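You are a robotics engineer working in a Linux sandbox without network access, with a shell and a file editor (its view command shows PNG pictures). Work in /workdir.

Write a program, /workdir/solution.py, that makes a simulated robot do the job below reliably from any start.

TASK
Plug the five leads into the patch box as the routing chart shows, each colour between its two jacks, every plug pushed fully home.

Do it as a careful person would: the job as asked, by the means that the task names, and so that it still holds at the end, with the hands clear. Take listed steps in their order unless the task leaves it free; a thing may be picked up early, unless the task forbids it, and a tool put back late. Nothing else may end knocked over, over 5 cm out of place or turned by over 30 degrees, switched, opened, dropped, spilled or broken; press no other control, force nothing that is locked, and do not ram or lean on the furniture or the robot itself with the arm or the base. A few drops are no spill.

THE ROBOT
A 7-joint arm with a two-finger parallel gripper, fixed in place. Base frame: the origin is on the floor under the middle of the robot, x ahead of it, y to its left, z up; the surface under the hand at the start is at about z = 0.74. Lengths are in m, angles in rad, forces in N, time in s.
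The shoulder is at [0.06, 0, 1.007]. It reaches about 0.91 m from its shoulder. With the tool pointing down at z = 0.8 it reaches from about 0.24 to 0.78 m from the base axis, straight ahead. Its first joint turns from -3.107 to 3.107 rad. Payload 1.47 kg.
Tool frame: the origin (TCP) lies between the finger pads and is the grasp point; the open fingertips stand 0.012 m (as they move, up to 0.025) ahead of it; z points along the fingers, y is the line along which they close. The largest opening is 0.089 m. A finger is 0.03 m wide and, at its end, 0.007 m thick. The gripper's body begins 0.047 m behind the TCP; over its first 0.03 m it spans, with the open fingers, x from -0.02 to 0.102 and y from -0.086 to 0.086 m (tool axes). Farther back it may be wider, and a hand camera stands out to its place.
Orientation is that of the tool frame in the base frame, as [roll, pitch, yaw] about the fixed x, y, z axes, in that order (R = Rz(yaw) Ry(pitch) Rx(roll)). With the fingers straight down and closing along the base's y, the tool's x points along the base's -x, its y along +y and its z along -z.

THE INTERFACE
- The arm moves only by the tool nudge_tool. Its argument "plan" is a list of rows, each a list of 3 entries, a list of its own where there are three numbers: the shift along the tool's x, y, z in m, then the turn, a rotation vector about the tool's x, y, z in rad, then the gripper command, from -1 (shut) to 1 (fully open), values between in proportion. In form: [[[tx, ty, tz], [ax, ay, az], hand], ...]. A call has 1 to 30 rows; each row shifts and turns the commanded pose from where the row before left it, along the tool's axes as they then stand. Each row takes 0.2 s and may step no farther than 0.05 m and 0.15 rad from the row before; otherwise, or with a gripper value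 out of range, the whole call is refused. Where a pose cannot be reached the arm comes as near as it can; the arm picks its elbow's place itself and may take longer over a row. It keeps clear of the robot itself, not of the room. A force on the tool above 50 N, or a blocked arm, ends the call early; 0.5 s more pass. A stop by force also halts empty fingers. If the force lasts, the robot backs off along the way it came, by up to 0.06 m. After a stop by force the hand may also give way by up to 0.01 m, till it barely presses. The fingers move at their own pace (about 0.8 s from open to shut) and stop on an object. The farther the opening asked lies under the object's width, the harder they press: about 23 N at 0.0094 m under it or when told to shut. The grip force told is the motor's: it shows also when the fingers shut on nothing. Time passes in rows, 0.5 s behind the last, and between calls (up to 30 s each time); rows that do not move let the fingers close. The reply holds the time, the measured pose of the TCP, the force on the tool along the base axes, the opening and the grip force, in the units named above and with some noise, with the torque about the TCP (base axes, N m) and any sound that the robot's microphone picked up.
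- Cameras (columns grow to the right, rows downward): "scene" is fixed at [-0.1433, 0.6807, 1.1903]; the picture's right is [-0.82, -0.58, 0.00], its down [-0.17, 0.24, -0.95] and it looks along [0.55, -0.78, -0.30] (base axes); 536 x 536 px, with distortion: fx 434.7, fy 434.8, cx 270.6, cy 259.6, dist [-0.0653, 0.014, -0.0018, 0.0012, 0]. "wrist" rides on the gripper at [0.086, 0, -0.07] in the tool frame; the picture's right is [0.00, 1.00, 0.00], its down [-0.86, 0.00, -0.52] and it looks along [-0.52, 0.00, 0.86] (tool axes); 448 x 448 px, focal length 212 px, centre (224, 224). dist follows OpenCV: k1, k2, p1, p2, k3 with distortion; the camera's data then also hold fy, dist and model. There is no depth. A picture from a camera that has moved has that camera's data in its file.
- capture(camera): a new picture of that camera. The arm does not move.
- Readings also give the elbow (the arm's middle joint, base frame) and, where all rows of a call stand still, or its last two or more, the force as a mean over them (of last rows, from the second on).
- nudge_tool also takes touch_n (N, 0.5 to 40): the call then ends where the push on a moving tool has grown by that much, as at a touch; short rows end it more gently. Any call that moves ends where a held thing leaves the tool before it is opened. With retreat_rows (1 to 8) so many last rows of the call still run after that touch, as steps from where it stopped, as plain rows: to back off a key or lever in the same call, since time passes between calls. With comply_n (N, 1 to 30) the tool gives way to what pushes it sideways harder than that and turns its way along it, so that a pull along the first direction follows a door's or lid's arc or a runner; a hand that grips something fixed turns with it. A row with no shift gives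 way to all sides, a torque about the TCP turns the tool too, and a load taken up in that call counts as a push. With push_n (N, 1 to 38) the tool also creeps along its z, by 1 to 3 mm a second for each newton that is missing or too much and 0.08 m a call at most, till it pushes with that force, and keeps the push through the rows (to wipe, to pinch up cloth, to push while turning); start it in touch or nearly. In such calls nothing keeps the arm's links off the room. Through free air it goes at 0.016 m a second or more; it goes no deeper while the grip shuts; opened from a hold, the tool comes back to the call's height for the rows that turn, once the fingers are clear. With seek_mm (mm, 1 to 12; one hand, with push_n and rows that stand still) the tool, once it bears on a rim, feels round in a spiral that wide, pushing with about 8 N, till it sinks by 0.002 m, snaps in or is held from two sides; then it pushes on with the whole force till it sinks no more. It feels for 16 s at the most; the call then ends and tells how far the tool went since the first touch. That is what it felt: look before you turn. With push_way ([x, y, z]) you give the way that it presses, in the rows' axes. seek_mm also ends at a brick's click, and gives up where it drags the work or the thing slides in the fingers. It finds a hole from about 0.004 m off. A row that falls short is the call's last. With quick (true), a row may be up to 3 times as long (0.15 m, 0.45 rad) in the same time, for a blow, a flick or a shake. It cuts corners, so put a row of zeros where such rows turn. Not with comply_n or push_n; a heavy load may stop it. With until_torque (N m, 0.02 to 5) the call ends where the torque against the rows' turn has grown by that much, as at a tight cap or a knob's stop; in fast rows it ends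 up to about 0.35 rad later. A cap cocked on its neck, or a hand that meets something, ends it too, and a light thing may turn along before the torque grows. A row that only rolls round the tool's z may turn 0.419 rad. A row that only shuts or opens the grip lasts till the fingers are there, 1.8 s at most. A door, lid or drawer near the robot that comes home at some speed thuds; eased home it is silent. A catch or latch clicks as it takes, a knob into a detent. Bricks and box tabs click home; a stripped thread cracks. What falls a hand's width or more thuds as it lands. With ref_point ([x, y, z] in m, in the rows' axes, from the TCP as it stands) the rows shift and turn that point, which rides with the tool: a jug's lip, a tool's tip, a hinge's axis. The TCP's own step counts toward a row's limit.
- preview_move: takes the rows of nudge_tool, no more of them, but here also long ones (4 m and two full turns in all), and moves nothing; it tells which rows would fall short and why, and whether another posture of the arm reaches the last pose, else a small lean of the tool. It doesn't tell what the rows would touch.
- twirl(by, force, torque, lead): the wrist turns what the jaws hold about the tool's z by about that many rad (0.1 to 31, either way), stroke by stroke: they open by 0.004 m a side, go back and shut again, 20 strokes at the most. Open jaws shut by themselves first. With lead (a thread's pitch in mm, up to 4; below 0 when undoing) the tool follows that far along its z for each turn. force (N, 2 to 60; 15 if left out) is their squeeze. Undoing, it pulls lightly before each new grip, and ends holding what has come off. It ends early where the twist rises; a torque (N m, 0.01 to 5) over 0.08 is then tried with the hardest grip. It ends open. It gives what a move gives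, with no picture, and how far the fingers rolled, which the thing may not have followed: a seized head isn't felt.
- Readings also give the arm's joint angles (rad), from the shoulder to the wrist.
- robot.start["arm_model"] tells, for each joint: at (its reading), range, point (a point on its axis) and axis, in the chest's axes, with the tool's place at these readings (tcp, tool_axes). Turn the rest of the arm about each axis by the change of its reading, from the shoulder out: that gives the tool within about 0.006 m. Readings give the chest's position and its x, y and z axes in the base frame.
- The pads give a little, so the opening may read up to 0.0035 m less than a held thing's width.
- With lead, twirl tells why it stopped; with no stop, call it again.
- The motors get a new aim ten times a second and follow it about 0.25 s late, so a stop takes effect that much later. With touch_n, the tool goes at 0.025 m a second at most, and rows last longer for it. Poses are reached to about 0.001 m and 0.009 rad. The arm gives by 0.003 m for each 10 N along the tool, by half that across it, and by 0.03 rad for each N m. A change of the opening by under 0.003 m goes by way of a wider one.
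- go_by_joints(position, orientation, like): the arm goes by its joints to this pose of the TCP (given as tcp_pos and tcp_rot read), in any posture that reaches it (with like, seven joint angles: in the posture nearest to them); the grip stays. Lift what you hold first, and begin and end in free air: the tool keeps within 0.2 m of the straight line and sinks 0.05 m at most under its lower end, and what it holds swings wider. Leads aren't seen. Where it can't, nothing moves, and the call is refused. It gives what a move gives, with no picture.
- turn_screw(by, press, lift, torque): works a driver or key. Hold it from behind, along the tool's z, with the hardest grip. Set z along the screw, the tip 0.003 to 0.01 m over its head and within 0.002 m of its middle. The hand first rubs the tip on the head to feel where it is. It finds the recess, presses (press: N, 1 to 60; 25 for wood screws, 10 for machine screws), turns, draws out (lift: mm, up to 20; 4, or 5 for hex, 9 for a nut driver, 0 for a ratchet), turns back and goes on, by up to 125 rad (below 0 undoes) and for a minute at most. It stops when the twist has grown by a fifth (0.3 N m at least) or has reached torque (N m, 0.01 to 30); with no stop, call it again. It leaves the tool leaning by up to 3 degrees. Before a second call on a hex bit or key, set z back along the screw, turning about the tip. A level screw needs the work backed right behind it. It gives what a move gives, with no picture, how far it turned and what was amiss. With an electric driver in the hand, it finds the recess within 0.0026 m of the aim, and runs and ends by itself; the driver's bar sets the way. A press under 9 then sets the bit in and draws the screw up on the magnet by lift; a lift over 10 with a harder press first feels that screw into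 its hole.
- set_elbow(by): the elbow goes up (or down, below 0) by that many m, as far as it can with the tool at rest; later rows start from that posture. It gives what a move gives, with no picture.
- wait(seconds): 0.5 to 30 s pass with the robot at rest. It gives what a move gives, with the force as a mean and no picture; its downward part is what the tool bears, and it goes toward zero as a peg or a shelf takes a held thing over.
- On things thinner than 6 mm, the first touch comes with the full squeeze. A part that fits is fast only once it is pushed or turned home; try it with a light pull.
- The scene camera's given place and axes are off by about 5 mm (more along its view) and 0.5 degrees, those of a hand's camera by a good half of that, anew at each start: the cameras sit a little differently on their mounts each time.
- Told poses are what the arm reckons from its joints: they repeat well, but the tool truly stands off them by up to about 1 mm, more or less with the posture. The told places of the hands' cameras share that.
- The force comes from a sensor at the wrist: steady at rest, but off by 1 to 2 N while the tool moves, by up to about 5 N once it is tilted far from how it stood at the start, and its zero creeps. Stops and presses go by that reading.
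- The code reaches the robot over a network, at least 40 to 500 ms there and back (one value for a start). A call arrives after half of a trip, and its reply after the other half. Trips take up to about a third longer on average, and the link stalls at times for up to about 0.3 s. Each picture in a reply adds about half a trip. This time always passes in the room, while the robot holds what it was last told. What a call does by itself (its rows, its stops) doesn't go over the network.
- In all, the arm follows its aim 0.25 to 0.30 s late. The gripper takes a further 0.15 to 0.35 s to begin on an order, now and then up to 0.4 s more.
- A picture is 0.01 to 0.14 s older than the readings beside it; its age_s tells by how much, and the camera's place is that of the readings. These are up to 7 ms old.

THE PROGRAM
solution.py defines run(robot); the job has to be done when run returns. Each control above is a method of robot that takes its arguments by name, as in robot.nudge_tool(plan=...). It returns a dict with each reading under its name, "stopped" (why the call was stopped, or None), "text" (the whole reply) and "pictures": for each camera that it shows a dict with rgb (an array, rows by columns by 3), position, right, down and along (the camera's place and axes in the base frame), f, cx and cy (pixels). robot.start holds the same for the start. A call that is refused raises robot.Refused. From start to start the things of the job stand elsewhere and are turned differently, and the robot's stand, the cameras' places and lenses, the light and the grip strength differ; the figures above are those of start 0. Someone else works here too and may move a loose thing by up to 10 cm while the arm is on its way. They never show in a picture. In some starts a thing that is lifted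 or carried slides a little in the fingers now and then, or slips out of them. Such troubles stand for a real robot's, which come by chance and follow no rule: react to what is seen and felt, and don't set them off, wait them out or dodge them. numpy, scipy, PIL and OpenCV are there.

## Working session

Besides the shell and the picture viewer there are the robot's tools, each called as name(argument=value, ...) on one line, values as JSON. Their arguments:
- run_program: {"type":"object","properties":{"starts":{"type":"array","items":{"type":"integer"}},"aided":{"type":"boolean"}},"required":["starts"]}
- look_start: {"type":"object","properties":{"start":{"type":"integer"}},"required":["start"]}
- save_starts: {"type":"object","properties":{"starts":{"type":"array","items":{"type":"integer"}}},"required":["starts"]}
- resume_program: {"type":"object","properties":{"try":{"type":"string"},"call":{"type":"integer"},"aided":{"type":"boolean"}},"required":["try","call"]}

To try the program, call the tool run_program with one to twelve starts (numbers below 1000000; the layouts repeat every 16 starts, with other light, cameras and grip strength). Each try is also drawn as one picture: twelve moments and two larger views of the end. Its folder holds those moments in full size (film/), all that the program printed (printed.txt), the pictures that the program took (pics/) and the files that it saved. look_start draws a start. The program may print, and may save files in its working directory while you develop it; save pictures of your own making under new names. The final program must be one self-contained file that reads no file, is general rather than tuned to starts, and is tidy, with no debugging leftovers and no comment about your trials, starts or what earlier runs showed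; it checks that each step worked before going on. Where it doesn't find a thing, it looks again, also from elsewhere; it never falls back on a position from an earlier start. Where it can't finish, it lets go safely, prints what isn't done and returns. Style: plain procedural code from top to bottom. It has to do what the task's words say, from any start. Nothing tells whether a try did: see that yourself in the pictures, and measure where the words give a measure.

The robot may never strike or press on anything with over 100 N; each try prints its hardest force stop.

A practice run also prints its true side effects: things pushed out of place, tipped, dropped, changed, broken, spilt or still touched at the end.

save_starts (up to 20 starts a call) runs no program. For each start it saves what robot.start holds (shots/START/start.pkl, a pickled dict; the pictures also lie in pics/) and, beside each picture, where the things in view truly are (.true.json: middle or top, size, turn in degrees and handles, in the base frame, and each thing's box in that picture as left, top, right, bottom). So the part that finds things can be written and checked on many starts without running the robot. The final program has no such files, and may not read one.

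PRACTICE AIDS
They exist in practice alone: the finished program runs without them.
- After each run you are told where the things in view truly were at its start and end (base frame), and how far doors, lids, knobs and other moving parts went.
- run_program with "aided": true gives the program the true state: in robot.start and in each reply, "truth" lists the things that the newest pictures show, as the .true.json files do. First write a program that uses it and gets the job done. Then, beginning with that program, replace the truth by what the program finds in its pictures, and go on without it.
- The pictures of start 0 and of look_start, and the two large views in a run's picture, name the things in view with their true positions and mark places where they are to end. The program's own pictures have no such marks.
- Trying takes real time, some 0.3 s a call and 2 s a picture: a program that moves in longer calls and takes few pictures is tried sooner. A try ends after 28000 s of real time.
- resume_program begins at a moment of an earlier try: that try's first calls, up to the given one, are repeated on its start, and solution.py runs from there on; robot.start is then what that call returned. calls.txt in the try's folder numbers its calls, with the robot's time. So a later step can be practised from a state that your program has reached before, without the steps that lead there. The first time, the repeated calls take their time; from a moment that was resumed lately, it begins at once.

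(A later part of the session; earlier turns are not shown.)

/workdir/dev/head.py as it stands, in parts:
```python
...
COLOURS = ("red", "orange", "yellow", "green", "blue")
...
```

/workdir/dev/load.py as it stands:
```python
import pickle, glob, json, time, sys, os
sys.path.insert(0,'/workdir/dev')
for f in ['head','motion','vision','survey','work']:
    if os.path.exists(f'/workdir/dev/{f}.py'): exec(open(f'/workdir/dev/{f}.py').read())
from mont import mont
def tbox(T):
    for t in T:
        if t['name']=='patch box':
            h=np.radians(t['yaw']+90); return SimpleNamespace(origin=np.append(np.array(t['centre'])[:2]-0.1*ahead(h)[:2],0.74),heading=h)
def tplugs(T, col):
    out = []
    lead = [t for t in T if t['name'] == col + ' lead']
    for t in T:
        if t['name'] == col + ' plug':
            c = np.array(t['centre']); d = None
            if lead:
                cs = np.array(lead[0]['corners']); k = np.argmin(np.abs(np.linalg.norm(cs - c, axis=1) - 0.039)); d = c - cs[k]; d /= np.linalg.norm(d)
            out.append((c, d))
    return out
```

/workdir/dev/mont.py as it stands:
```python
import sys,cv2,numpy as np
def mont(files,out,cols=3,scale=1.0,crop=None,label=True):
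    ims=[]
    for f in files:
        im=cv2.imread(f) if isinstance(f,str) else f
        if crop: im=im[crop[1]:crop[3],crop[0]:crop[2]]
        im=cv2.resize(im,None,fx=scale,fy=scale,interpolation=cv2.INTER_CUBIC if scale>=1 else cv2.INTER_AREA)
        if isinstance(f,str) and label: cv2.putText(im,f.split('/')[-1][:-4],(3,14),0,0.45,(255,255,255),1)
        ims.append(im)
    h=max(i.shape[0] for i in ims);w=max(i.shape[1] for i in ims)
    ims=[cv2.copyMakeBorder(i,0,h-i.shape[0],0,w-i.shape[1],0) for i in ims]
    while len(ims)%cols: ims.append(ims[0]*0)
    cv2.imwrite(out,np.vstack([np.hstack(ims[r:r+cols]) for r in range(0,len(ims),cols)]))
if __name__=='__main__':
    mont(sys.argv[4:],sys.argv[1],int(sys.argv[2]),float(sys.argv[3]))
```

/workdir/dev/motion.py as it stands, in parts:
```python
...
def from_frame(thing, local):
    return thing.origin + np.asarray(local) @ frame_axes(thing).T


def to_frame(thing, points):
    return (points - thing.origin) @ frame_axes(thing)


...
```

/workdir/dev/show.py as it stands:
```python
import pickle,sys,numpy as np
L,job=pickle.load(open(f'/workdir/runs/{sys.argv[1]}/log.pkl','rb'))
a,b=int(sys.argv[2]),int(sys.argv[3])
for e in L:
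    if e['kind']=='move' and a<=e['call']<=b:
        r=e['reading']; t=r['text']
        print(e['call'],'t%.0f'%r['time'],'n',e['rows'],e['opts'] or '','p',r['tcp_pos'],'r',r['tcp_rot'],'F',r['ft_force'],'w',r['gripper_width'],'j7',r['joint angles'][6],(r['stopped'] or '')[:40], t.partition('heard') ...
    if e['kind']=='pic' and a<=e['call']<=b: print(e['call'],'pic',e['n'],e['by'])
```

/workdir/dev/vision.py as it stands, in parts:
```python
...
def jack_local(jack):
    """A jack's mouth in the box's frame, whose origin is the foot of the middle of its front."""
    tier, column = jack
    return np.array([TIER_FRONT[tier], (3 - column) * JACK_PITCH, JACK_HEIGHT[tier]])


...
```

run_program(starts=[241,243,244,246,247,249,250,251], aided=true)

```text
start 241: the program ran to its end; ended at 754 s after 408 calls; force stops 0; side effects: none; picture: runs/013_start241/film.png
truly, at the start (base frame, m): blue lead middle [0.592, -0.313, 0.742]; blue plug middle [0.572, -0.171, 0.746], turned -10.0 degrees; blue plug middle [0.612, -0.171, 0.746], turned -5.0 degrees; orange lead middle [0.312, -0.335, 0.742]; orange plug middle [0.328, -0.193, 0.746], turned 170.0 degrees; orange plug middle [0.366, -0.203, 0.746], turned -166.0 degrees; green lead middle [0.693, -0.29, 0.742]; green plug middle [0.69, -0.147, 0.746], turned -14.0 degrees; green plug middle [0.73, -0.152, 0.746], turned -178.0 degrees; red lead middle [0.395, -0.335, 0.742]; red plug middle [0.417, -0.194, 0.746], turned -23.0 degrees; red plug middle [0.455, -0.205, 0.746], turned -171.0 degrees; yellow lead middle [0.525, -0.3, 0.742]; yellow plug middle [0.502, -0.159, 0.746], turned -174.0 degrees; yellow plug middle [0.542, -0.158, 0.746], turned -143.0 degrees; patch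 box middle [0.588, 0.154, 0.792], turned -83.0 degrees
truly, at the end (base frame, m): blue lead middle [0.395, 0.272, 0.779]; blue plug middle [0.472, 0.188, 0.766], turned -83.0 degrees; blue plug middle [0.539, 0.293, 0.818], turned 98.0 degrees; orange lead middle [0.39, 0.212, 0.769]; orange plug middle [0.459, 0.283, 0.766], turned 99.0 degrees; orange plug middle [0.545, 0.246, 0.818], turned -82.0 degrees; green lead middle [0.436, 0.083, 0.773]; green plug middle [0.484, 0.092, 0.766], turned -89.0 degrees; green plug middle [0.551, 0.198, 0.818], turned 98.0 degrees; red lead middle [0.387, 0.15, 0.768]; red plug middle [0.465, 0.235, 0.766], turned -86.0 degrees; red plug middle [0.556, 0.15, 0.818], turned -84.0 degrees; yellow lead middle [0.441, -0.037, 0.779]; yellow plug middle [0.49, 0.045, 0.766], turned 101.0 degrees; yellow plug middle [0.576, 0.008, 0.818], turned -78.0 degrees; patch box middle [0.588, 0.154, 0.792], turned -83.0 degrees
All five leads are plugged in.

start 243: the program ran to its end; ended at 636 s after 361 calls; force stops 0; side effects: none; picture: runs/013_start243/film.png
truly, at the start (base frame, m): blue lead middle [0.503, -0.25, 0.742]; blue plug middle [0.474, -0.109, 0.746], turned -5.0 degrees; blue plug middle [0.514, -0.107, 0.746], turned -3.0 degrees; orange lead middle [0.236, -0.296, 0.742]; orange plug middle [0.235, -0.152, 0.746], turned 174.0 degrees; orange plug middle [0.275, -0.158, 0.746], turned -25.0 degrees; green lead middle [0.64, -0.279, 0.742]; green plug middle [0.589, -0.145, 0.746], turned 6.0 degrees; green plug middle [0.628, -0.136, 0.746], turned -158.0 degrees; red lead middle [0.25, -0.184, 0.747]; red plug middle [0.265, -0.047, 0.746], turned 179.0 degrees; red plug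 middle [0.308, -0.053, 0.746], turned 154.0 degrees; yellow lead middle [0.394, -0.248, 0.742]; yellow plug middle [0.393, -0.105, 0.746], turned 178.0 degrees; yellow plug middle [0.433, -0.11, 0.746], turned -152.0 degrees
truly, at the end (base frame, m): blue lead middle [0.295, 0.296, 0.784]; blue plug middle [0.368, 0.207, 0.766], turned -97.0 degrees; blue plug middle [0.461, 0.292, 0.818], turned 83.0 degrees; orange lead middle [0.288, 0.268, 0.767]; orange plug middle [0.381, 0.302, 0.766], turned 85.0 degrees; orange plug middle [0.455, 0.244, 0.818], turned -100.0 degrees; green lead middle [0.339, 0.153, 0.793]; green plug middle [0.357, 0.111, 0.766], turned -87.0 degrees; green plug middle [0.449, 0.197, 0.818], turned 83.0 degrees; red lead middle [0.305, 0.196, 0.772]; red plug middle [0.374, 0.254, 0.766], turned 82.0 degrees; red plug middle [0.443, 0.149, 0.818], turned 85.0 degrees; yellow lead middle [0.259, 0.034, 0.777]; yellow plug middle [0.351, 0.064, 0.766], turned 88.0 degrees; yellow plug middle [0.425, 0.006, 0.818], turned -97.0 degrees; patch box middle [0.473, 0.145, 0.792], turned -97.0 degrees
All five leads are plugged in.

start 244: the program ran to its end; ended at 695 s after 358 calls; force stops 0; side effects: none; picture: runs/013_start244/film.png
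truly, at the start (base frame, m): blue lead middle [0.475, -0.242, 0.742]; blue plug middle [0.473, -0.098, 0.746], turned -16.0 degrees; blue plug middle [0.513, -0.104, 0.746], turned -14.0 degrees; orange lead middle [0.223, -0.15, 0.742]; orange plug middle [0.245, -0.008, 0.746], turned 168.0 degrees; orange plug middle [0.284, -0.02, 0.746], turned -162.0 degrees; green lead middle [0.563, -0.305, 0.742]; green plug middle [0.552, -0.165, 0.746], turned -11.0 degrees; green plug middle [0.592, -0.17, 0.746], turned 176.0 degrees; red lead middle [0.342, -0.261, 0.742]; red plug middle [0.315, -0.12, 0.746], turned -8.0 degrees; red plug middle [0.355, -0.118, 0.746], turned -151.0 degrees; yellow lead middle [0.399, -0.252, 0.742]; yellow plug middle [0.389, -0.109, 0.746], turned -179.0 degrees; yellow plug middle [0.429, -0.112, 0.746], turned -169.0 degrees; patch box middle [0.499, 0.182, 0.792], turned -91.0 degrees
truly, at the end (base frame, m): blue lead middle [0.318, 0.321, 0.77]; blue plug middle [0.389, 0.232, 0.766], turned 90.0 degrees; blue plug middle [0.471, 0.326, 0.818], turned -90.0 degrees; orange lead middle [0.327, 0.255, 0.766]; orange plug middle [0.47, 0.278, 0.818], turned 114.0 degrees; orange plug middle [0.391, 0.328, 0.766], turned -97.0 degrees; green lead middle [0.357, 0.148, 0.775]; green plug middle [0.387, 0.136, 0.766], turned 74.0 degrees; green plug middle [0.469, 0.231, 0.818], turned 88.0 degrees; red lead middle [0.301, 0.208, 0.765]; red plug middle [0.39, 0.28, 0.766], turned 117.0 degrees; red plug middle [0.468, 0.182, 0.818], turned -93.0 degrees; yellow lead middle [0.323, 0.016, 0.779]; yellow plug middle [0.385, 0.088, 0.766], turned 93.0 degrees; yellow plug middle [0.465, 0.038, 0.818], turned -87.0 degrees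; patch box middle [0.499, 0.182, 0.792], turned -91.0 degrees
All five leads are plugged in.

start 246: the program ran to its end; ended at 675 s after 387 calls; force stops 0; side effects: none; picture: runs/013_start246/film.png
truly, at the start (base frame, m): blue lead middle [0.558, -0.281, 0.742]; blue plug middle [0.524, -0.141, 0.746], turned -3.0 degrees; blue plug middle [0.563, -0.137, 0.746], turned 0.0 degrees; orange lead middle [0.344, -0.191, 0.744]; orange plug middle [0.282, -0.065, 0.746], turned -153.0 degrees; orange plug middle [0.319, -0.048, 0.746], turned -153.0 degrees; green lead middle [0.646, -0.29, 0.742]; green plug middle [0.652, -0.147, 0.746], turned -17.0 degrees; green plug middle [0.691, -0.154, 0.746], turned 179.0 degrees; red lead middle [0.389, -0.278, 0.742]; red plug middle [0.372, -0.135, 0.746], turned -8.0 degrees; red plug middle [0.412, -0.136, 0.746], turned -140.0 degrees; yellow lead middle [0.459, -0.275, 0.742]; yellow plug middle [0.442, -0.133, 0.746], turned -172.0 degrees; yellow plug middle [0.482, -0.134, 0.746], turned -139.0 degrees
truly, at the end (base frame, m): blue lead middle [0.323, 0.25, 0.771]; blue plug middle [0.403, 0.17, 0.766], turned -78.0 degrees; blue plug middle [0.475, 0.273, 0.818], turned -86.0 degrees; orange lead middle [0.314, 0.209, 0.764]; orange plug middle [0.396, 0.266, 0.766], turned 96.0 degrees; orange plug middle [0.479, 0.226, 0.818], turned -86.0 degrees; green lead middle [0.381, 0.081, 0.782]; green plug middle [0.413, 0.075, 0.766], turned 100.0 degrees; green plug middle [0.483, 0.178, 0.818], turned 95.0 degrees; red lead middle [0.338, 0.123, 0.77]; red plug middle [0.4, 0.218, 0.766], turned -87.0 degrees; red plug middle [0.488, 0.13, 0.818], turned 97.0 degrees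; yellow lead middle [0.371, -0.06, 0.774]; yellow plug middle [0.417, 0.027, 0.766], turned 103.0 degrees; yellow plug middle [0.501, -0.013, 0.818], turned 101.0 degrees; patch box middle [0.519, 0.133, 0.792], turned -85.0 degrees
All five leads are plugged in.

start 247: the program ran to its end; ended at 637 s after 361 calls; force stops 0; side effects: none; picture: runs/013_start247/film.png
truly, at the start (base frame, m): blue lead middle [0.502, -0.392, 0.742]; blue plug middle [0.472, -0.251, 0.746], turned -5.0 degrees; blue plug middle [0.512, -0.249, 0.746], turned -15.0 degrees; orange lead middle [0.258, -0.342, 0.742]; orange plug middle [0.242, -0.2, 0.746], turned -177.0 degrees; orange plug middle [0.282, -0.201, 0.746], turned -146.0 degrees; green lead middle [0.599, -0.305, 0.742]; green plug middle [0.604, -0.162, 0.746], turned -17.0 degrees; green plug middle [0.643, -0.169, 0.746], turned 179.0 degrees; red lead middle [0.337, -0.377, 0.742]; red plug middle [0.321, -0.235, 0.746], turned -8.0 degrees; red plug middle [0.361, -0.236, 0.746], turned -156.0 degrees; yellow lead middle [0.41, -0.374, 0.742]; yellow plug middle [0.398, -0.231, 0.746], turned -178.0 degrees; yellow plug middle [0.438, -0.233, 0.746], turned -148.0 degrees; patch box middle [0.445, 0.072, 0.792], turned -81.0 degrees
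truly, at the end (base frame, m): blue lead middle [0.235, 0.17, 0.79]; blue plug middle [0.327, 0.101, 0.766], turned -82.0 degrees; blue plug middle [0.392, 0.209, 0.818], turned 99.0 degrees; orange lead middle [0.23, 0.148, 0.779]; orange plug middle [0.311, 0.196, 0.766], turned -81.0 degrees; orange plug middle [0.399, 0.161, 0.818], turned -79.0 degrees; green lead middle [0.253, 0.078, 0.783]; green plug middle [0.343, 0.006, 0.766], turned -78.0 degrees; green plug middle [0.407, 0.114, 0.818], turned 98.0 degrees; red lead middle [0.245, 0.067, 0.775]; red plug middle [0.32, 0.149, 0.766], turned -83.0 degrees; red plug middle [0.415, 0.067, 0.818], turned -81.0 degrees; yellow lead middle [0.278, -0.115, 0.768]; yellow plug middle [0.35, -0.041, 0.766], turned -82.0 degrees; yellow plug middle [0.437, -0.076, 0.818], turned -83.0 degrees; patch box middle [0.445, 0.072, 0.792], turned -81.0 degrees
All five leads are plugged in.

start 249: the program ran to its end; ended at 1345 s after 729 calls; force stops 0; side effects: none; picture: runs/013_start249/film.png
truly, at the start (base frame, m): blue lead middle [0.483, -0.322, 0.742]; blue plug middle [0.469, -0.179, 0.746], turned -10.0 degrees; blue plug middle [0.509, -0.18, 0.746], turned -8.0 degrees; orange lead middle [0.259, -0.191, 0.744]; orange plug middle [0.229, -0.052, 0.746], turned -176.0 degrees; orange plug middle [0.269, -0.051, 0.746], turned -111.0 degrees; green lead middle [0.552, -0.344, 0.742]; green plug middle [0.556, -0.2, 0.746], turned -17.0 degrees; green plug middle [0.596, -0.207, 0.746], turned -180.0 degrees; red lead middle [0.25, -0.302, 0.742]; red plug middle [0.236, -0.159, 0.746], turned -13.0 degrees; red plug middle [0.276, -0.16, 0.747], turned -179.0 degrees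; yellow lead middle [0.383, -0.308, 0.742]; yellow plug middle [0.348, -0.169, 0.746], turned -169.0 degrees; yellow plug middle [0.388, -0.165, 0.746], turned -139.0 degrees
truly, at the end (base frame, m): blue lead middle [0.35, 0.326, 0.776]; blue plug middle [0.382, 0.269, 0.766], turned -125.0 degrees; blue plug middle [0.496, 0.318, 0.818], turned -120.0 degrees; orange lead middle [0.302, 0.3, 0.768]; orange plug middle [0.27, 0.141, 0.76], turned -158.0 degrees; orange plug middle [0.425, 0.355, 0.766], turned -118.0 degrees; green lead middle [0.34, 0.236, 0.776]; green plug middle [0.338, 0.184, 0.766], turned 70.0 degrees; green plug middle [0.452, 0.233, 0.818], turned 63.0 degrees; red lead middle [0.313, 0.281, 0.768]; red plug middle [0.404, 0.312, 0.766], turned 153.0 degrees; red plug middle [0.431, 0.19, 0.818], turned -118.0 degrees; yellow lead middle [0.232, 0.092, 0.77]; yellow plug middle [0.316, 0.142, 0.766], turned -121.0 degrees; yellow plug middle [0.365, 0.062, 0.818], turned -126.0 degrees; patch box middle [0.459, 0.175, 0.792], turned -117.0 degrees
Not done: the orange plug is not in upper jack 2.

start 250: the program ran to its end; ended at 763 s after 374 calls; force stops 0; side effects: none; picture: runs/013_start250/film.png
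truly, at the start (base frame, m): blue lead middle [0.576, -0.324, 0.742]; blue plug middle [0.572, -0.18, 0.746], turned -15.0 degrees; blue plug middle [0.612, -0.185, 0.746], turned -12.0 degrees; orange lead middle [0.403, -0.195, 0.744]; orange plug middle [0.348, -0.075, 0.746], turned -143.0 degrees; orange plug middle [0.381, -0.053, 0.746], turned -143.0 degrees; green lead middle [0.75, -0.296, 0.742]; green plug middle [0.684, -0.169, 0.746], turned 13.0 degrees; green plug middle [0.721, -0.155, 0.746], turned -152.0 degrees; red lead middle [0.441, -0.313, 0.742]; red plug middle [0.427, -0.17, 0.746], turned -5.0 degrees; red plug middle [0.467, -0.172, 0.746], turned -148.0 degrees; yellow lead middle [0.518, -0.313, 0.742]; yellow plug middle [0.498, -0.171, 0.746], turned -175.0 degrees; yellow plug middle [0.538, -0.171, 0.746], turned -80.0 degrees
truly, at the end (base frame, m): blue lead middle [0.389, 0.245, 0.778]; blue plug middle [0.47, 0.164, 0.766], turned -88.0 degrees; blue plug middle [0.544, 0.266, 0.818], turned 94.0 degrees; orange lead middle [0.376, 0.232, 0.767]; orange plug middle [0.464, 0.26, 0.766], turned -91.0 degrees; orange plug middle [0.547, 0.218, 0.818], turned -88.0 degrees; green lead middle [0.392, 0.146, 0.786]; green plug middle [0.478, 0.068, 0.766], turned -115.0 degrees; green plug middle [0.551, 0.17, 0.818], turned 93.0 degrees; red lead middle [0.384, 0.138, 0.772]; red plug middle [0.468, 0.212, 0.766], turned 96.0 degrees; red plug middle [0.553, 0.122, 0.818], turned -86.0 degrees; yellow lead middle [0.432, -0.066, 0.774]; yellow plug middle [0.481, 0.02, 0.766], turned -89.0 degrees; yellow plug middle [0.565, -0.022, 0.818], turned 102.0 degrees; patch box middle [0.586, 0.124, 0.792], turned -86.0 degrees
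All five leads are plugged in.

start 251: the program ran to its end; ended at 800 s after 500 calls; force stops 0; side effects: none; picture: runs/013_start251/film.png
truly, at the start (base frame, m): blue lead middle [0.594, -0.309, 0.743]; blue plug middle [0.556, -0.179, 0.746], turned -180.0 degrees; blue plug middle [0.616, -0.156, 0.747], turned 20.0 degrees; orange lead middle [0.349, -0.33, 0.742]; orange plug middle [0.327, -0.188, 0.746], turned -167.0 degrees; orange plug middle [0.367, -0.188, 0.746], turned -134.0 degrees; green lead middle [0.631, -0.22, 0.743]; green plug middle [0.688, -0.086, 0.746], turned 146.0 degrees; green plug middle [0.722, -0.11, 0.746], turned 152.0 degrees; red lead middle [0.279, -0.177, 0.734]; red plug middle [0.33, -0.044, 0.746], turned 149.0 degrees; red plug middle [0.364, -0.064, 0.746], turned 149.0 degrees; yellow lead middle [0.462, -0.271, 0.742]; yellow plug middle [0.425, -0.132, 0.746], turned -168.0 degrees; yellow plug middle [0.465, -0.128, 0.746], turned -138.0 degrees
truly, at the end (base frame, m): blue lead middle [0.371, 0.167, 0.79]; blue plug middle [0.424, 0.166, 0.766], turned 90.0 degrees; blue plug middle [0.507, 0.26, 0.818], turned -93.0 degrees; orange lead middle [0.34, 0.207, 0.765]; orange plug middle [0.427, 0.261, 0.766], turned -94.0 degrees; orange plug middle [0.505, 0.211, 0.818], turned -93.0 degrees; green lead middle [0.56, -0.147, 0.746]; green plug middle [0.676, -0.075, 0.746], turned 133.0 degrees; green plug middle [0.692, -0.097, 0.747], turned -109.0 degrees; red lead middle [0.358, 0.12, 0.766]; red plug middle [0.424, 0.213, 0.766], turned 89.0 degrees; red plug middle [0.503, 0.116, 0.818], turned 89.0 degrees; yellow lead middle [0.338, -0.042, 0.766]; yellow plug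 middle [0.421, 0.022, 0.766], turned 89.0 degrees; yellow plug middle [0.499, -0.028, 0.818], turned -94.0 degrees; patch box middle [0.534, 0.115, 0.792], turned -91.0 degrees
Not done: the green plug is not in lower jack 5.
Not done: the green plug is not in upper jack 3.
```

```bash
cd /workdir; python3 dev/brief.py 013 q | cut -c1-260 | head -120
```

```text
== 013_start241 end 741s c404 p89 seeks 2 All five leads are plugged in.
151s c84 p22 orange,(0,0) take0.91 spot[-0.09,-0.17] r0.092 box6+2 HAND0/6 push1 16.7 seek 10.8 p2(2.8 s0 11N) p2(-0.2 s1 11N) seat0.0
229s c120 p29 orange,(1,1) take0.92 box4+2 h-1/1 push1 12.9 p2(2.1 s1 9N) seat2.0
      c151 p35 REPUSH gap=0.0020 p2(1.7 s0 13N) p2(1.4 s0 17N) p2(0.9 s0 22N)
376s c194 p42 yellow,(1,6) take0.93 box3+2 h-1/1 push1 11.4 p2(1.1 s1 9N) seat1.5
      c222 p48 REPUSH gap=0.0015 p2(1.5 s0 9N) p2(1.0 s0 14N) p2(0.4 s0 20N) p2(-0.1 s0 25N)
506s c265 p55 blue,(1,0) take0.75 box2+4 HAND1/-7 push1 13.4 p2(5.9 s0 17N) p2(4.3 s0 21N) spot[-0.08,0.26] r0.099
      c287 p60 PUTDOWN pose=[0.375, 0.385, 0.7457, 1.7445, 0.0]
      c296 p60 FAILED step=(blue, (1, 0))
674s c356 p73 green,(1,2) take0.88 box3+9 HAND1/-6 push1 12.5 p2(5.6 s0 15N) p2(1.6 s0 12N) p2(-1.5 s0 12N) p2(-4.2 s1 13N) seat-2.5
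== 013_start243 end 624s c357 p85 seeks 5 All five leads are plugged in.
600s c332 p74 inspect,(9,9) seatNONE seat0.0 seat-1.0 seat0.0 seat-0.5 seat-0.5 seat-1.5 seat-0.5 seat-1.0 seat-1.0 seat-1.0
== 013_start244 end 682s c354 p85 seeks 2 All five leads are plugged in.
222s c116 p29 orange,(1,1) take0.91 box7+2 HAND0/-7 push1 18.5 seek -2.0 p2(-2.0 s1 3N) p2(-2.0 s1 8N) seat-1.0
489s c245 p55 blue,(1,0) take0.87 box3+4 HAND1/-7 push1 8.0 p2(2.2 s0 10N) p2(-1.6 s0 10N) p2(-3.2 s1 12N) seat-2.0
655s c331 p74 inspect,(9,9) seatNONE seat-1.0 seat-1.5 seat-1.5 seat-1.0 seat-1.5 seat-1.5 seat-1.5 seat-3.5 seat-0.5 seat-1.5
== 013_start246 end 663s c383 p84 seeks 4 All five leads are plugged in.
32s c24 p9 yellow,(0,5) take0.95 GRIP a3.8 w12.7 spot[-0.09,0.11] r0.090 box10+0 HAND-5/-2 push1 32.6 seek 4.7 p2(1.7 s1 14N) seat-1.0
339s c189 p42 orange,(1,1) take0.97 box7+3 HAND1/5 push1 16.1 seek 8.5 p2(3.6 s0 14N) p2(-0.2 s0 14N) p2(-2.8 s1 16N) seat-1.5
471s c257 p55 blue,(1,0) take0.89 box3+5 HAND2/-6 push1 13.9 p2(3.6 s0 13N) p2(0.5 s0 13N) p2(-2.4 s0 13N) p2(-4.0 s1 17N) seat-1.5
614s c342 p74 inspect,(9,9) seat2.0
      c347 p75 REPUSH gap=0.0020 p2(0.9 s0 9N) p2(0.7 s0 14N) p2(0.5 s0 19N) p2(-0.0 s0 24N) seat-1.5 seat-1.5 seat-0.5 seat0.0 seat-0.5 seat-1.0 seat-2.0 seat2.0
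      c374 p83 REPUSH gap=0.0020 p2(1.9 s0 12N) p2(1.4 s0 19N) p2(1.0 s0 25N) seat-1.0
== 013_start247 end 625s c357 p86 seeks 5 All five leads are plugged in.
438s c244 p55 blue,(1,0) take0.83 box2+5 HAND2/-4 push1 9.0 p2(2.5 s0 10N) p2(-0.8 s0 10N) p2(-3.2 s1 13N) seat-2.0
602s c332 p74 inspect,(9,9) seat0.0 seat-1.0 seatNONE seat-1.5 seat-0.5 seatNONE seat0.0 seat-1.5 seat-1.0 seat-1.5 seat0.0 seat-0.5
== 013_start249 end 1334s c725 p182 seeks 7 Not done: the orange plug is not in upper jack 2.
34s c24 p9 yellow,(0,5) take0.94 spot[-0.1,0.1] r0.102 box10+0 h0/1 push1 29.9 seek 11.1 p2(2.5 s1 11N) seat1.5
      c60 p16 REPUSH gap=0.0015 p2(0.1 s0 9N) p2(-0.4 s0 14N) p2(-0.7 s0 18N) p2(-1.1 s0 22N)
158s c95 p22 orange,(0,0) take0.93 spot[-0.08,-0.03] r0.070 box8+1 h1/1 push1 13.2 p2(2.5 s1 9N) seat1.5
      c132 p29 REPUSH gap=0.0015 p2(2.2 s0 9N) p2(1.8 s0 15N) p2(1.6 s0 20N) p2(1.3 s0 23N)
237s c140 p29 red,(0,1) take0.96 GRIP a4.5 w28.4
      c155 p32 FAILED step=(red, (0, 1))
327s c191 p39 blue,(1,0) EFFORT1 EFFORT2
      c207 p44 FAILED step=(blue, (1, 0))
371s c207 p44 blue,(1,0) EFFORT1 EFFORT2
      c225 p49 FAILED step=(blue, (1, 0))
416s c225 p49 blue,(1,0) EFFORT1 EFFORT2
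      c242 p54 FAILED step=(blue, (1, 0))
459s c242 p54 blue,(1,0)
      c245 p55 UNPLUG jack=(0, 2)
      c251 p55 sound what=: pop spot[-0.09,0.27] r0.119 TW box7+3 h-2/0 push1 24.3 seek 7.2 p2(2.1 s0 13N) p2(0.5 s1 14N) seat-0.5
694s c362 p78 red,(0,1) take0.97 GRIP a4.1 w27.6
      c377 p81 FAILED step=(red, (0, 1))
720s c377 p81 red,(0,1) take0.97 GRIP a3.9 w12.8 spot[-0.02,-0.22] r0.042 box5+5 h-2/-2 push1 34.1 seek 9.6 p2(3.6 s1 13N) seat-0.5
784s c412 p88 red,(1,3) take0.82 box3+8 HAND4/-15 push1 19.0 seek -0.9 p2(-0.8 s0 1N) p2(-0.9 s0 7N) p2(-2.9 s0 9N) p2(-6.0 s0 9N) p2(-8.2 s1 12N) seat-1.0
826s c440 p94 orange,(1,1) take0.84 GRIP a10.4 w28.4
      c451 p96 FAILED step=(orange, (1, 1))
841s c451 p96 orange,(1,1) take0.85 GRIP a2.9 w13.2
      c462 p99 STOP pos=(0.2461, 0.1029, 0.7835) why=stopped in row 3: the held thing left the tool; the commanded pose is now the measured one box0+0 h-3/-0 spot[-0.19,0.3] r0.070 TW
      c466 p100 PUTDOWN pose=[0.245, 0.465, 0.7458, 1.9961, 0.0]
      c475 p100 FAILED step=(orange, (1, 1))
881s c475 p100 orange,(1,1) take0.97 box0+1 h-1/1 spot[-0.04,-0.11] r0.045
      c503 p110 PUTDOWN pose=[0.285, 0.145, 0.7458, -1.9163, 0.0]
      c510 p110 FAILED step=(orange, (1, 1))
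938s c510 p110 orange,(1,1) EFFORT1 take0.65 box2+7 HAND1/-21 spot[-0.04,-0.11] r0.045
      c553 p126 PUTDOWN pose=[0.285, 0.145, 0.7458, -1.9235, 0.0]
      c560 p126 FAILED step=(orange, (1, 1))
1026s c560 p126 orange,(1,1) take0.44
      c564 p128 FAILED step=(orange, (1, 1))
1030s c564 p128 orange,(1,1) EFFORT1 EFFORT2
      c587 p136 FAILED step=(orange, (1, 1))
1077s c587 p136 orange,(1,1)
      c589 p137 UNPLUG jack=(0, 0) GRIP a0.0 w13.6 spot[-0.12,-0.09] r0.045 seatNONE seat17.0
      c607 p140 REPUSH gap=0.0170 p2(10.7 s0 17N) p2(9.5 s0 20N) p2(5.4 s0 18N) p2(2.3 s0 18N) p2(0.3 s0 18N)
1146s c616 p140 orange,(1,1) EFFORT1 EFFORT2
      c636 p147 FAILED step=(orange, (1, 1))
1193s c636 p147 orange,(1,1) EFFORT1 EFFORT2
      c660 p155 FAILED step=(orange, (1, 1))
1242s c660 p155 orange,(1,1) EFFORT1 EFFORT2
      c685 p163 FAILED step=(orange, (1, 1))
1292s c685 p163 inspect,(9,9) seatNONE seatNONE seatNONE seat-4.0 seatNONE seatNONE seatNONE seatNONE seatNONE seatNONE seat-4.0 seat-4.0 seatNONE seatNONE seatNONE seatNONE seatNONE seat-4.0 seat-4.0
== 013_start250 end 749s c370 p87 seeks 2 All five leads are plugged in.
174s c87 p22 orange,(0,0) take0.92 spot[-0.14,-0.05] r0.075 box8+1 h-1/0 push1 12.1 p2(2.3 s1 10N) seat1.5
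      c123 p29 REPUSH gap=0.0015 p2(0.9 s0 8N) p2(-0.2 s0 13N) p2(-0.6 s0 17N) p2(-1.7 s0 21N) p2(-3.1 s0 22N)
399s c194 p42 orange,(1,1) EFFORT1 take0.94 GRIP a1.9 w12.7 box7+4 h-3/-1 push1 14.3 p2(3.1 s1 12N) seat1.0
542s c259 p56 blue,(1,0) take0.85 box3+4 HAND2/-6 push1 21.3 seek 7.1 p2(1.2 s0 10N) p2(-2.0 s0 10N) p2(-3.7 s1 13N) seat-1.0
717s c346 p75 inspect,(9,9) seatNONE seat-0.5 seat-1.0 seat-0.5 seat0.5 seatNONE seat0.0 seat-1.5 seat0.5 seat-0.5 seat1.0 seat-1.0
== 013_start251 end 789s c497 p153 seeks 3 Not done: the green plug is not in lower jack 5. | Not done: the green plug is not in upper jack 3.
239s c146 p35 yellow,(0,5) take0.96 GRIP a3.6 w12.9 spot[-0.05,-0.3] r0.053 box6+4 HAND-5/-2 push1 29.0 seek 6.8 p2(2.7 s0 11N) p2(-0.1 s1 13N) seat-1.5
436s c251 p55 blue,(1,0) take0.88 box2+5 HAND2/-5 push1 8.0 p2(1.7 s0 10N) p2(-1.4 s0 10N) p2(-3.3 s1 13N) seat-1.5
476s c278 p61 green,(0,4) take0.96 GRIP a11.5 w28.4
      c296 p64 FAILED step=(green, (0, 4))
506s c296 p64 green,(0,4) take0.95 GRIP a8.5 w28.4
      c311 p67 FAILED step=(green, (0, 4))
526s c311 p67 green,(0,4) EFFORT1 EFFORT1 EFFORT2 EFFORT2
      c335 p78 FAILED step=(green, (0, 4))
560s c335 p78 green,(0,4) EFFORT1 EFFORT1 EFFORT2 EFFORT2
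      c361 p89 FAILED step=(green, (0, 4))
596s c361 p89 green,(0,4) EFFORT1 EFFORT1 EFFORT2 EFFORT2
      c387 p100 FAILED step=(green, (0, 4))
633s c387 p100 green,(0,4) EFFORT1 EFFORT1 EFFORT2 EFFORT2
      c409 p111 FAILED step=(green, (0, 4))
665s c409 p111 green,(0,4) EFFORT1 EFFORT1 EFFORT2 EFFORT2
      c432 p122 FAILED step=(green, (0, 4))
698s c432 p122 green,(0,4) EFFORT1 EFFORT1 EFFORT2 EFFORT2
      c456 p134 FAILED step=(green, (0, 4))
732s c456 p134 green,(0,4) EFFORT1 EFFORT1 EFFORT2 EFFORT2
      c479 p145 FAILED step=(green, (0, 4))
```

```bash
cd /workdir; cat > dev/depth.py <<'EOF'
exec(open('/workdir/dev/load.py').read())
for run in sorted(glob.glob('/workdir/runs/'+sys.argv[1]+'*')):
    L,job=pickle.load(open(run+'/log.pkl','rb')); line=run[-3:]+' '
    tb=next(tbox(e['truth']) for e in L if e['kind']=='pic' and tbox(e['truth']))
    line+='boxerr %s: '%np.round(1e3*to_frame(tb,job.box.origin),1)
    for e in L:
        if e['kind']=='pic': last=e
        if e['kind']=='step' and e['step'][0]=='inspect': line+='\n   final: '
        if e['kind']=='seated':
            jack=e['jack']; col=[c for c in COLOURS if jack in job.routing[c]][0]
            tb=tbox(last['truth']) or tb
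            ps=[to_frame(tb,c)-jack_local(jack) for c,d in tplugs(last['truth'],col)]
            p=min(ps,key=np.linalg.norm) if ps else None
            line+=' %s%d:%s/%s'%(col[0],jack[0],'-' if e['gap'] is None else '%.1f'%(1e3*e['gap']),'?' if p is None else '%.1f'%(-1e3*p[0]-11))
    print(line)
EOF
python3 dev/depth.py 013; python3 - <<'EOF'
import pickle
L,job=pickle.load(open('/workdir/runs/013_start249/log.pkl','rb'))
e=[e for e in L if e['kind']=='pic'][20]
print([t for t in e['truth'] if 'lead' not in t['name']][:4])
EOF
```

```text
241 boxerr [-1.8 -0.5 -0.8]:  r0:-1.0/1.2 r1:-0.5/1.2 o0:0.0/1.3 o1:2.0/1.6 y0:-1.5/-0.4 y1:1.5/-0.3 b0:-1.5/0.1 b1:-3.0/0.7 g0:-0.5/-0.2 g1:-2.5/0.4
   final:  o0:-0.5/1.3 b1:-2.0/0.7 r0:-0.5/1.2 o1:-1.5/0.5 b0:-1.5/-0.0 g1:-2.0/0.4 r1:0.0/1.2 g0:-0.5/-0.2 y0:-0.5/-0.4 y1:-0.5/-1.3
243 boxerr [ 0.5 -1.2 -0.2]:  r0:0.5/0.5 r1:-1.5/0.3 o0:0.0/-0.6 o1:-0.5/-1.1 y0:-1.5/0.2 y1:-1.5/-0.3 b0:0.0/0.8 b1:-1.5/-1.2 g0:-1.5/-0.0 g1:-1.5/-0.8
   final:  o0:-/-0.6 o0:0.0/-0.6 b1:-1.0/-1.2 r0:0.0/0.5 o1:-0.5/-1.1 b0:-0.5/0.8 g1:-1.5/-0.8 r1:-0.5/-0.7 g0:-1.0/-0.0 y0:-1.0/0.2 y1:-1.0/-0.3
244 boxerr [-1.6  0.2 -0.5]:  r0:-1.5/-0.3 r1:-1.5/-0.0 o0:-1.0/-0.5 o1:-1.0/-0.3 y0:-1.0/1.3 y1:-1.0/0.5 b0:-1.0/-0.1 b1:-2.0/-0.5 g0:-2.0/0.2 g1:-1.5/-0.1
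   final:  o0:-/-0.5 o0:-1.0/-0.5 b1:-1.5/-0.5 r0:-1.5/-0.3 o1:-1.0/-0.3 b0:-1.5/-0.1 g1:-1.5/-0.1 r1:-1.5/-0.0 g0:-3.5/0.2 y0:-0.5/1.3 y1:-1.5/0.5
246 boxerr [-0.9 -0.9 -0.2]:  y0:-1.0/-0.1 y1:-1.5/-0.3 o0:-0.5/1.9 r0:-1.0/0.1 r1:-1.5/0.1 o1:-1.5/0.7 b0:-0.5/1.3 b1:-1.5/0.6 g0:-1.5/-0.3 g1:-0.5/0.9
   final:  o0:2.0/0.9 b1:-1.5/0.6 r0:-1.5/0.1 o1:-0.5/0.7 b0:0.0/1.3 g1:-0.5/0.9 r1:-1.0/0.1 g0:-2.0/-0.3 y0:2.0/-0.1 y1:-1.0/-0.3
247 boxerr [ 0.2  0.5 -0.2]:  r0:-1.5/0.4 r1:-1.5/0.4 o0:-1.0/2.0 o1:-1.0/0.5 y0:0.5/0.5 y1:-1.0/0.1 b0:-0.5/1.0 b1:-2.0/-0.1 g0:-1.5/0.1 g1:-2.0/-0.0
   final:  o0:0.0/2.0 b1:-1.0/-0.1 r0:-/0.4 r0:-1.5/0.4 o1:-0.5/0.5 b0:-/1.0 b0:0.0/1.0 g1:-1.5/-0.0 r1:-1.0/-0.6 g0:-1.5/0.1 y0:0.0/0.5 y1:-0.5/0.1
249 boxerr [-14.3  96.4  -0.7]:  y0:1.5/1.3 y1:-1.5/0.5 o0:1.5/0.4 b0:0.0/0.7 b0:-0.5/-0.3 b1:1.0/0.3 g0:-1.5/0.0 g1:0.0/1.6 r0:-0.5/0.5 r1:-1.0/-0.2 o0:-/16.7 o0:17.0/16.7
   final:  o0:-/1.0 o0:-/1.0 o0:-/1.0 b1:-4.0/1.0 r0:-/0.2 r0:-/0.2 r0:-/0.2 b0:-/0.3 b0:-/0.3 b0:-/0.3 g1:-4.0/1.6 r1:-4.0/0.8 g0:-/0.9 g0:-/0.9 g0:-/0.9 y0:-/1.4 y0:-/1.4 y0:-4.0/1.4 y1:-4.0/1.5
250 boxerr [ 0.1 -0.1 -0.1]:  y0:0.5/1.0 y1:-0.5/0.1 o0:1.5/2.2 r0:-0.5/0.6 r1:0.0/2.1 o1:1.0/1.3 b0:0.5/1.9 b1:-1.0/1.0 g0:-0.5/0.6 g1:-1.5/0.7
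   final:  o0:-/1.2 o0:-0.5/1.2 b1:-1.0/1.0 r0:-0.5/0.6 o1:0.5/1.3 b0:-/1.9 b0:0.0/1.9 g1:-1.5/0.7 r1:0.5/2.1 g0:-0.5/0.6 y0:1.0/1.0 y1:-1.0/0.1
251 boxerr [-0.8  0.6 -0.3]:  r0:0.0/0.7 r1:-2.0/0.0 o0:-1.0/-1.5 o1:-1.0/-0.3 y0:-1.5/0.4 y1:-1.5/1.5 b0:-1.0/-0.1 b1:-1.5/-1.5
   final:  o0:-0.5/-1.5 b1:-1.5/-1.5 r0:-0.5/0.7 o1:-0.5/-0.3 b0:0.5/-0.1 r1:-0.5/0.0 y0:-1.0/0.4 y1:0.0/1.5
[{'name': 'blue plug', 'centre': [0.469, -0.179, 0.746], 'size': [0.013, 0.013, 0.082], 'yaw': -10.0, 'tilt': 90, 'foot_top_z': [0.74, 0.753]}, {'name': 'blue plug', 'centre': [0.509, -0.18, 0.746], 'size': [0.013, 0.013, 0.082], 'yaw': -8.0, 'tilt': 90, 'foot_top_z': [0.74, 0.753]}, {'name': 'orange plug', 'centre': [0.229, -0.052, 0.746], 'size': [0.013, 0.013, 0.082], 'yaw': -176.0, 'tilt': 90, 'foot_top_z': [0.74, 0.753]}, {'name': 'orange plug', 'centre': [0.269, -0.051, 0.746], 'size': [0.013, 0.013, 0.082], 'yaw': -111.0, 'tilt': 90, 'foot_top_z': [0.74, 0.753]}]
```

View /workdir/runs/013_start249/film.png

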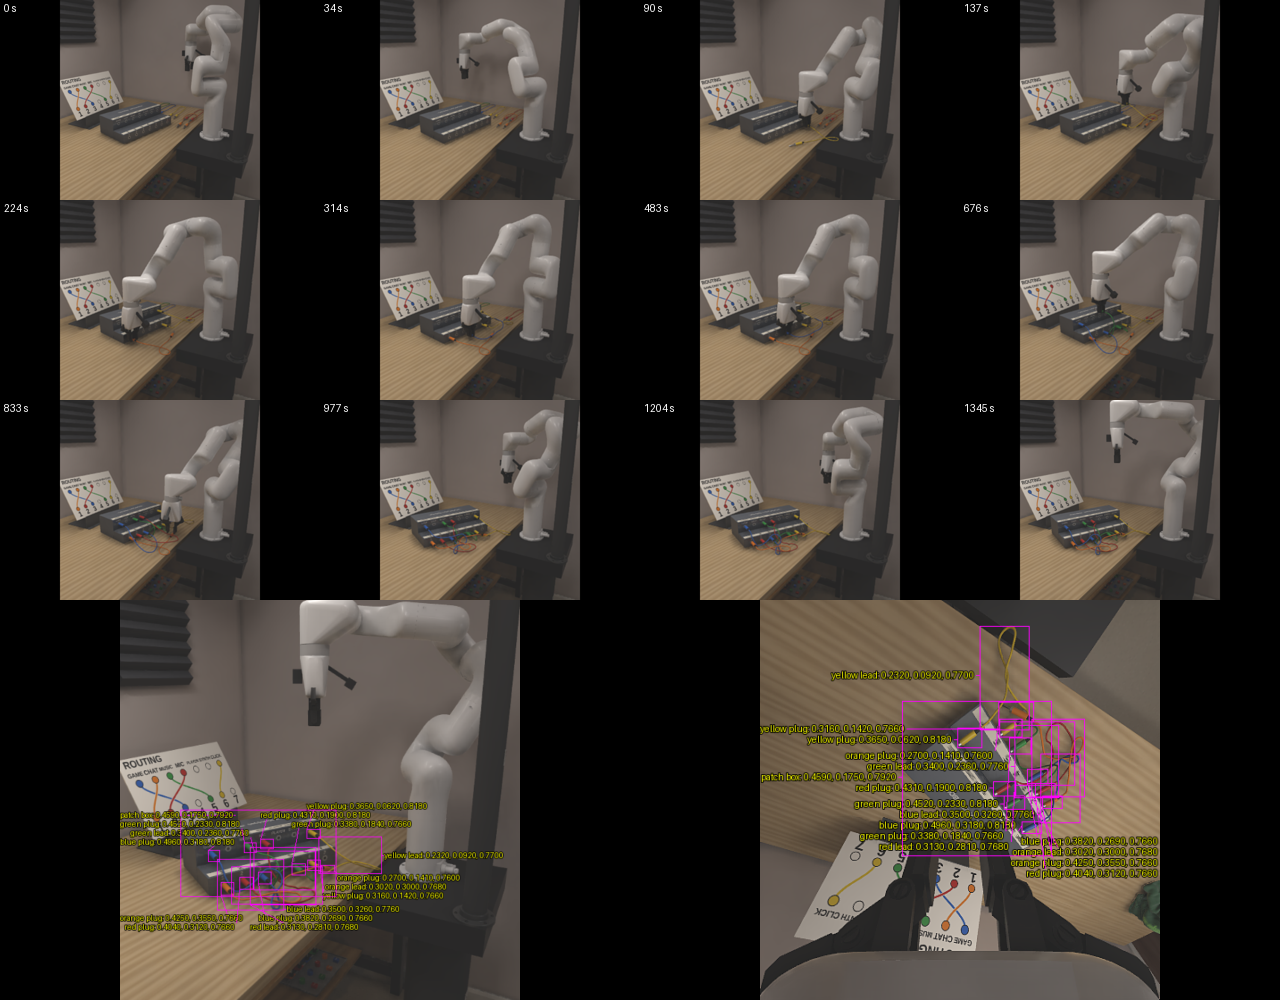

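```bash
cd /workdir; python3 dev/show.py 013_start249 455 476 | cut -c1-200; cat > dev/pics.py <<'EOF'
exec(open('/workdir/dev/load.py').read())
L,job=pickle.load(open(f'/workdir/runs/{sys.argv[1]}/log.pkl','rb'))
cols=int(sys.argv[2]); scale=float(sys.argv[3]); ns=[int(a) for a in sys.argv[4:]]
P={e['n']:e for e in L if e['kind']=='pic'}
ims=[]
for n in ns:
    im=np.ascontiguousarray(P[n]['pic']['rgb'][:340,:,::-1]); im=np.clip(im*(170/np.percentile(im,97)),0,255).astype(np.uint8)
    cv2.putText(im,'%d %s'%(n,P[n]['by']),(3,14),0,0.45,(255,255,255),1); ims.append(im)
mont(ims,'/workdir/v/p.png',cols,scale)
EOF
python3 dev/pics.py 013_start249 3 1.0 31 32 39 95 96 98 99 100 101
```

```text
455 pic 98 take_plug
456 t846 n 4  p [0.2456, 0.1031, 0.7854] r [-3.14, 0.0, 1.742] F [0.1, 1.1, -0.3] w 0.0284 j7 -1.168  
457 t850 n 13 {'touch_n': 4} p [0.246, 0.1032, 0.7691] r [-3.14, -0.002, 1.742] F [0.0, 0.7, 1.7] w 0.0284 j7 -1.168 stopped in row 13: the force on the tool 
458 t850 n 1  p [0.2454, 0.1032, 0.7684] r [-3.14, -0.002, 1.742] F [0.4, 1.3, 3.5] w 0.0284 j7 -1.168  
459 t851 n 1  p [0.2459, 0.1022, 0.7688] r [-3.14, -0.002, 1.742] F [0.1, 1.7, 1.5] w 0.0284 j7 -1.171  
460 t853 n 1  p [0.246, 0.1026, 0.7688] r [-3.135, -0.005, 1.75] F [-0.6, 1.3, 1.5] w 0.0132 j7 -1.187  
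461 pic 99 do_step
462 t855 n 7  p [0.2461, 0.1029, 0.7835] r [-3.141, -0.007, 1.759] F [0.6, 1.5, -0.6] w 0.0132 j7 -1.19 stopped in row 3: the held thing left th 
463 t858 n 11  p [0.3911, 0.2068, 0.883] r [-3.101, -0.033, 2.897] F [-7.9, -16.9, -10.8] w 0.0132 j7 -2.297  
464 t859 n 3  p [0.3954, 0.2185, 0.8926] r [-3.137, -0.005, 2.918] F [-8.8, -16.3, -13.3] w 0.0132 j7 -2.302  
465 t860 n 3  p [0.3972, 0.2205, 0.8954] r [3.133, 0.007, 2.916] F [-8.0, -14.3, -12.6] w 0.0132 j7 -2.295  
466 pic 100 plug_in
467 t867 n 30  p [0.255, 0.4697, 0.907] r [-3.093, 0.004, -1.052] F [-0.1, 1.4, -0.3] w 0.0128 j7 2.272  
468 t868 n 2  p [0.2501, 0.4743, 0.908] r [-3.095, 0.01, -1.138] F [-0.2, 1.6, -0.4] w 0.0128 j7 2.351  
469 t869 n 3  p [0.2452, 0.4649, 0.8939] r [3.141, -0.002, -1.147] F [0.1, 1.2, -0.9] w 0.0128 j7 2.337  
470 t875 n 26 {'touch_n': 4} p [0.2447, 0.4641, 0.7691] r [3.141, -0.002, -1.147] F [0.4, 1.5, 0.0] w 0.0128 j7 2.334 stopped in row 26: the force on the tool 
471 t876 n 1  p [0.2449, 0.4645, 0.7689] r [3.141, -0.002, -1.147] F [-0.2, 0.4, 2.6] w 0.0128 j7 2.334  
472 t877 n 1  p [0.2456, 0.4636, 0.7691] r [3.141, -0.002, -1.147] F [-0.1, 1.4, 0.1] w 0.0128 j7 2.332  
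473 t878 n 1  p [0.2454, 0.4636, 0.7691] r [3.141, -0.002, -1.147] F [0.2, 1.0, -0.2] w 0.0276 j7 2.332  
474 t880 n 3  p [0.2446, 0.464, 0.7893] r [-3.14, -0.002, -1.147] F [-0.2, 1.2, -0.6] w 0.0276 j7 2.335  
475 t881 n 3  p [0.2453, 0.4643, 0.85] r [-3.14, -0.002, -1.147] F [0.1, 1.3, -0.6] w 0.0276 j7 2.337  
476 t886 n 21  p [0.3585, -0.0597, 1.2209] r [-3.136, 0.15, -3.037] F [0.0, 1.7, -0.2] w 0.0276 j7 2.929  
```

View /workdir/v/p.png

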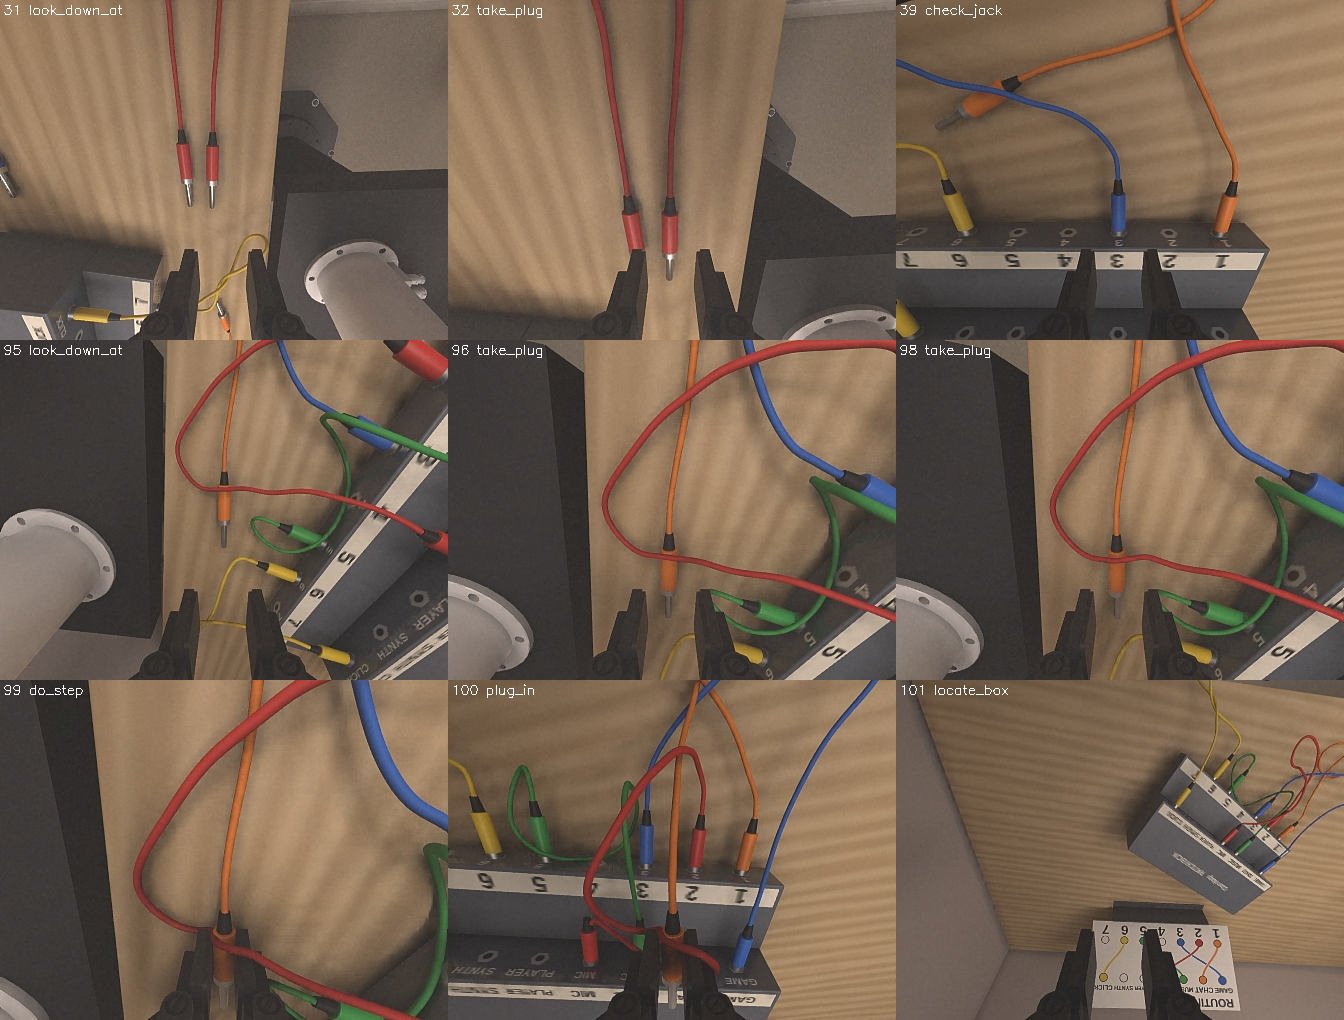

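```bash
cd /workdir; cat > dev/moved.py <<'EOF'
exec(open('/workdir/dev/load.py').read())
for run in sorted(glob.glob('/workdir/runs/'+sys.argv[1]+'*')):
    L,job=pickle.load(open(run+'/log.pkl','rb')); last={}; active=None; print(run[-12:])
    for e in L:
        if e['kind']=='step': active=e['step'][0]
        if e['kind']=='pic' and e['truth']:
            for t in e['truth']:
                if t['name'].endswith('plug'): continue
                c=np.array(t['centre']); n=t['name']
                if n in last and n!='%s lead'%active and np.linalg.norm(c-last[n][0])>(0.02 if 'lead' in n else 0.0015):
                    print('  p%d->%d'%(last[n][1],e['n']),active,n,last[n][0],'->',c,t.get('yaw'), ('est %s %.1f'%(np.round(from_frame(e['box'],[0.1,0,0]),3),np.degrees(e['box'].heading)-90) if n=='patch box' else ''))
                last[n]=(c,e['n'])
    tb=[tbox(e['truth']) for e in L if e['kind']=='pic' and tbox(e['truth'])][-1]
    print('  final box err',np.round(1e3*to_frame(tb,job.box.origin),1))
EOF
python3 dev/moved.py 013 | cut -c1-170;  python3 dev/pics.py 013_start251 3 1.0 7 8 9 62 63 64 66 67 69
```

```text
013_start241
  final box err [-1.8 -0.5 -0.8]
013_start243
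  final box err [ 0.5 -1.2 -0.2]
013_start244
  final box err [-1.6  0.2 -0.5]
013_start246
  final box err [-0.9 -0.9 -0.2]
013_start247
  final box err [ 0.2  0.5 -0.2]
013_start249
  p99->100 orange blue lead [0.297 0.279 0.77 ] -> [0.314 0.309 0.779] None 
  p99->100 orange green lead [0.329 0.135 0.776] -> [0.336 0.163 0.777] None 
  p99->100 orange red lead [0.272 0.16  0.768] -> [0.363 0.22  0.844] None 
  p99->100 orange yellow lead [ 0.254 -0.03   0.779] -> [0.25  0.003 0.78 ] None 
  p99->100 orange patch box [0.459 0.105 0.792] -> [0.464 0.123 0.792] -107.0 est [0.46  0.106 0.739] -103.0
  p100->101 orange blue lead [0.314 0.309 0.779] -> [0.349 0.384 0.77 ] None 
  p100->101 orange green lead [0.336 0.163 0.777] -> [0.342 0.238 0.776] None 
  p100->101 orange red lead [0.363 0.22  0.844] -> [0.313 0.289 0.8  ] None 
  p100->101 orange yellow lead [0.25  0.003 0.78 ] -> [0.228 0.096 0.78 ] None 
  p100->102 orange patch box [0.464 0.123 0.792] -> [0.46  0.175 0.792] -118.0 est [0.46  0.175 0.739] -118.0
  p109->110 orange blue lead [0.349 0.384 0.77 ] -> [0.345 0.371 0.793] None 
  p110->111 orange blue lead [0.345 0.371 0.793] -> [0.341 0.319 0.782] None 
  p110->111 orange red lead [0.313 0.289 0.8  ] -> [0.317 0.284 0.768] None 
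  final box err [-2.5  3.5 -0.7]
013_start250
  final box err [ 0.1 -0.1 -0.1]
013_start251
  p52->53 blue green lead [ 0.631 -0.22   0.743] -> [ 0.56  -0.147  0.745] None 
  final box err [-0.8  0.6 -0.3]
```

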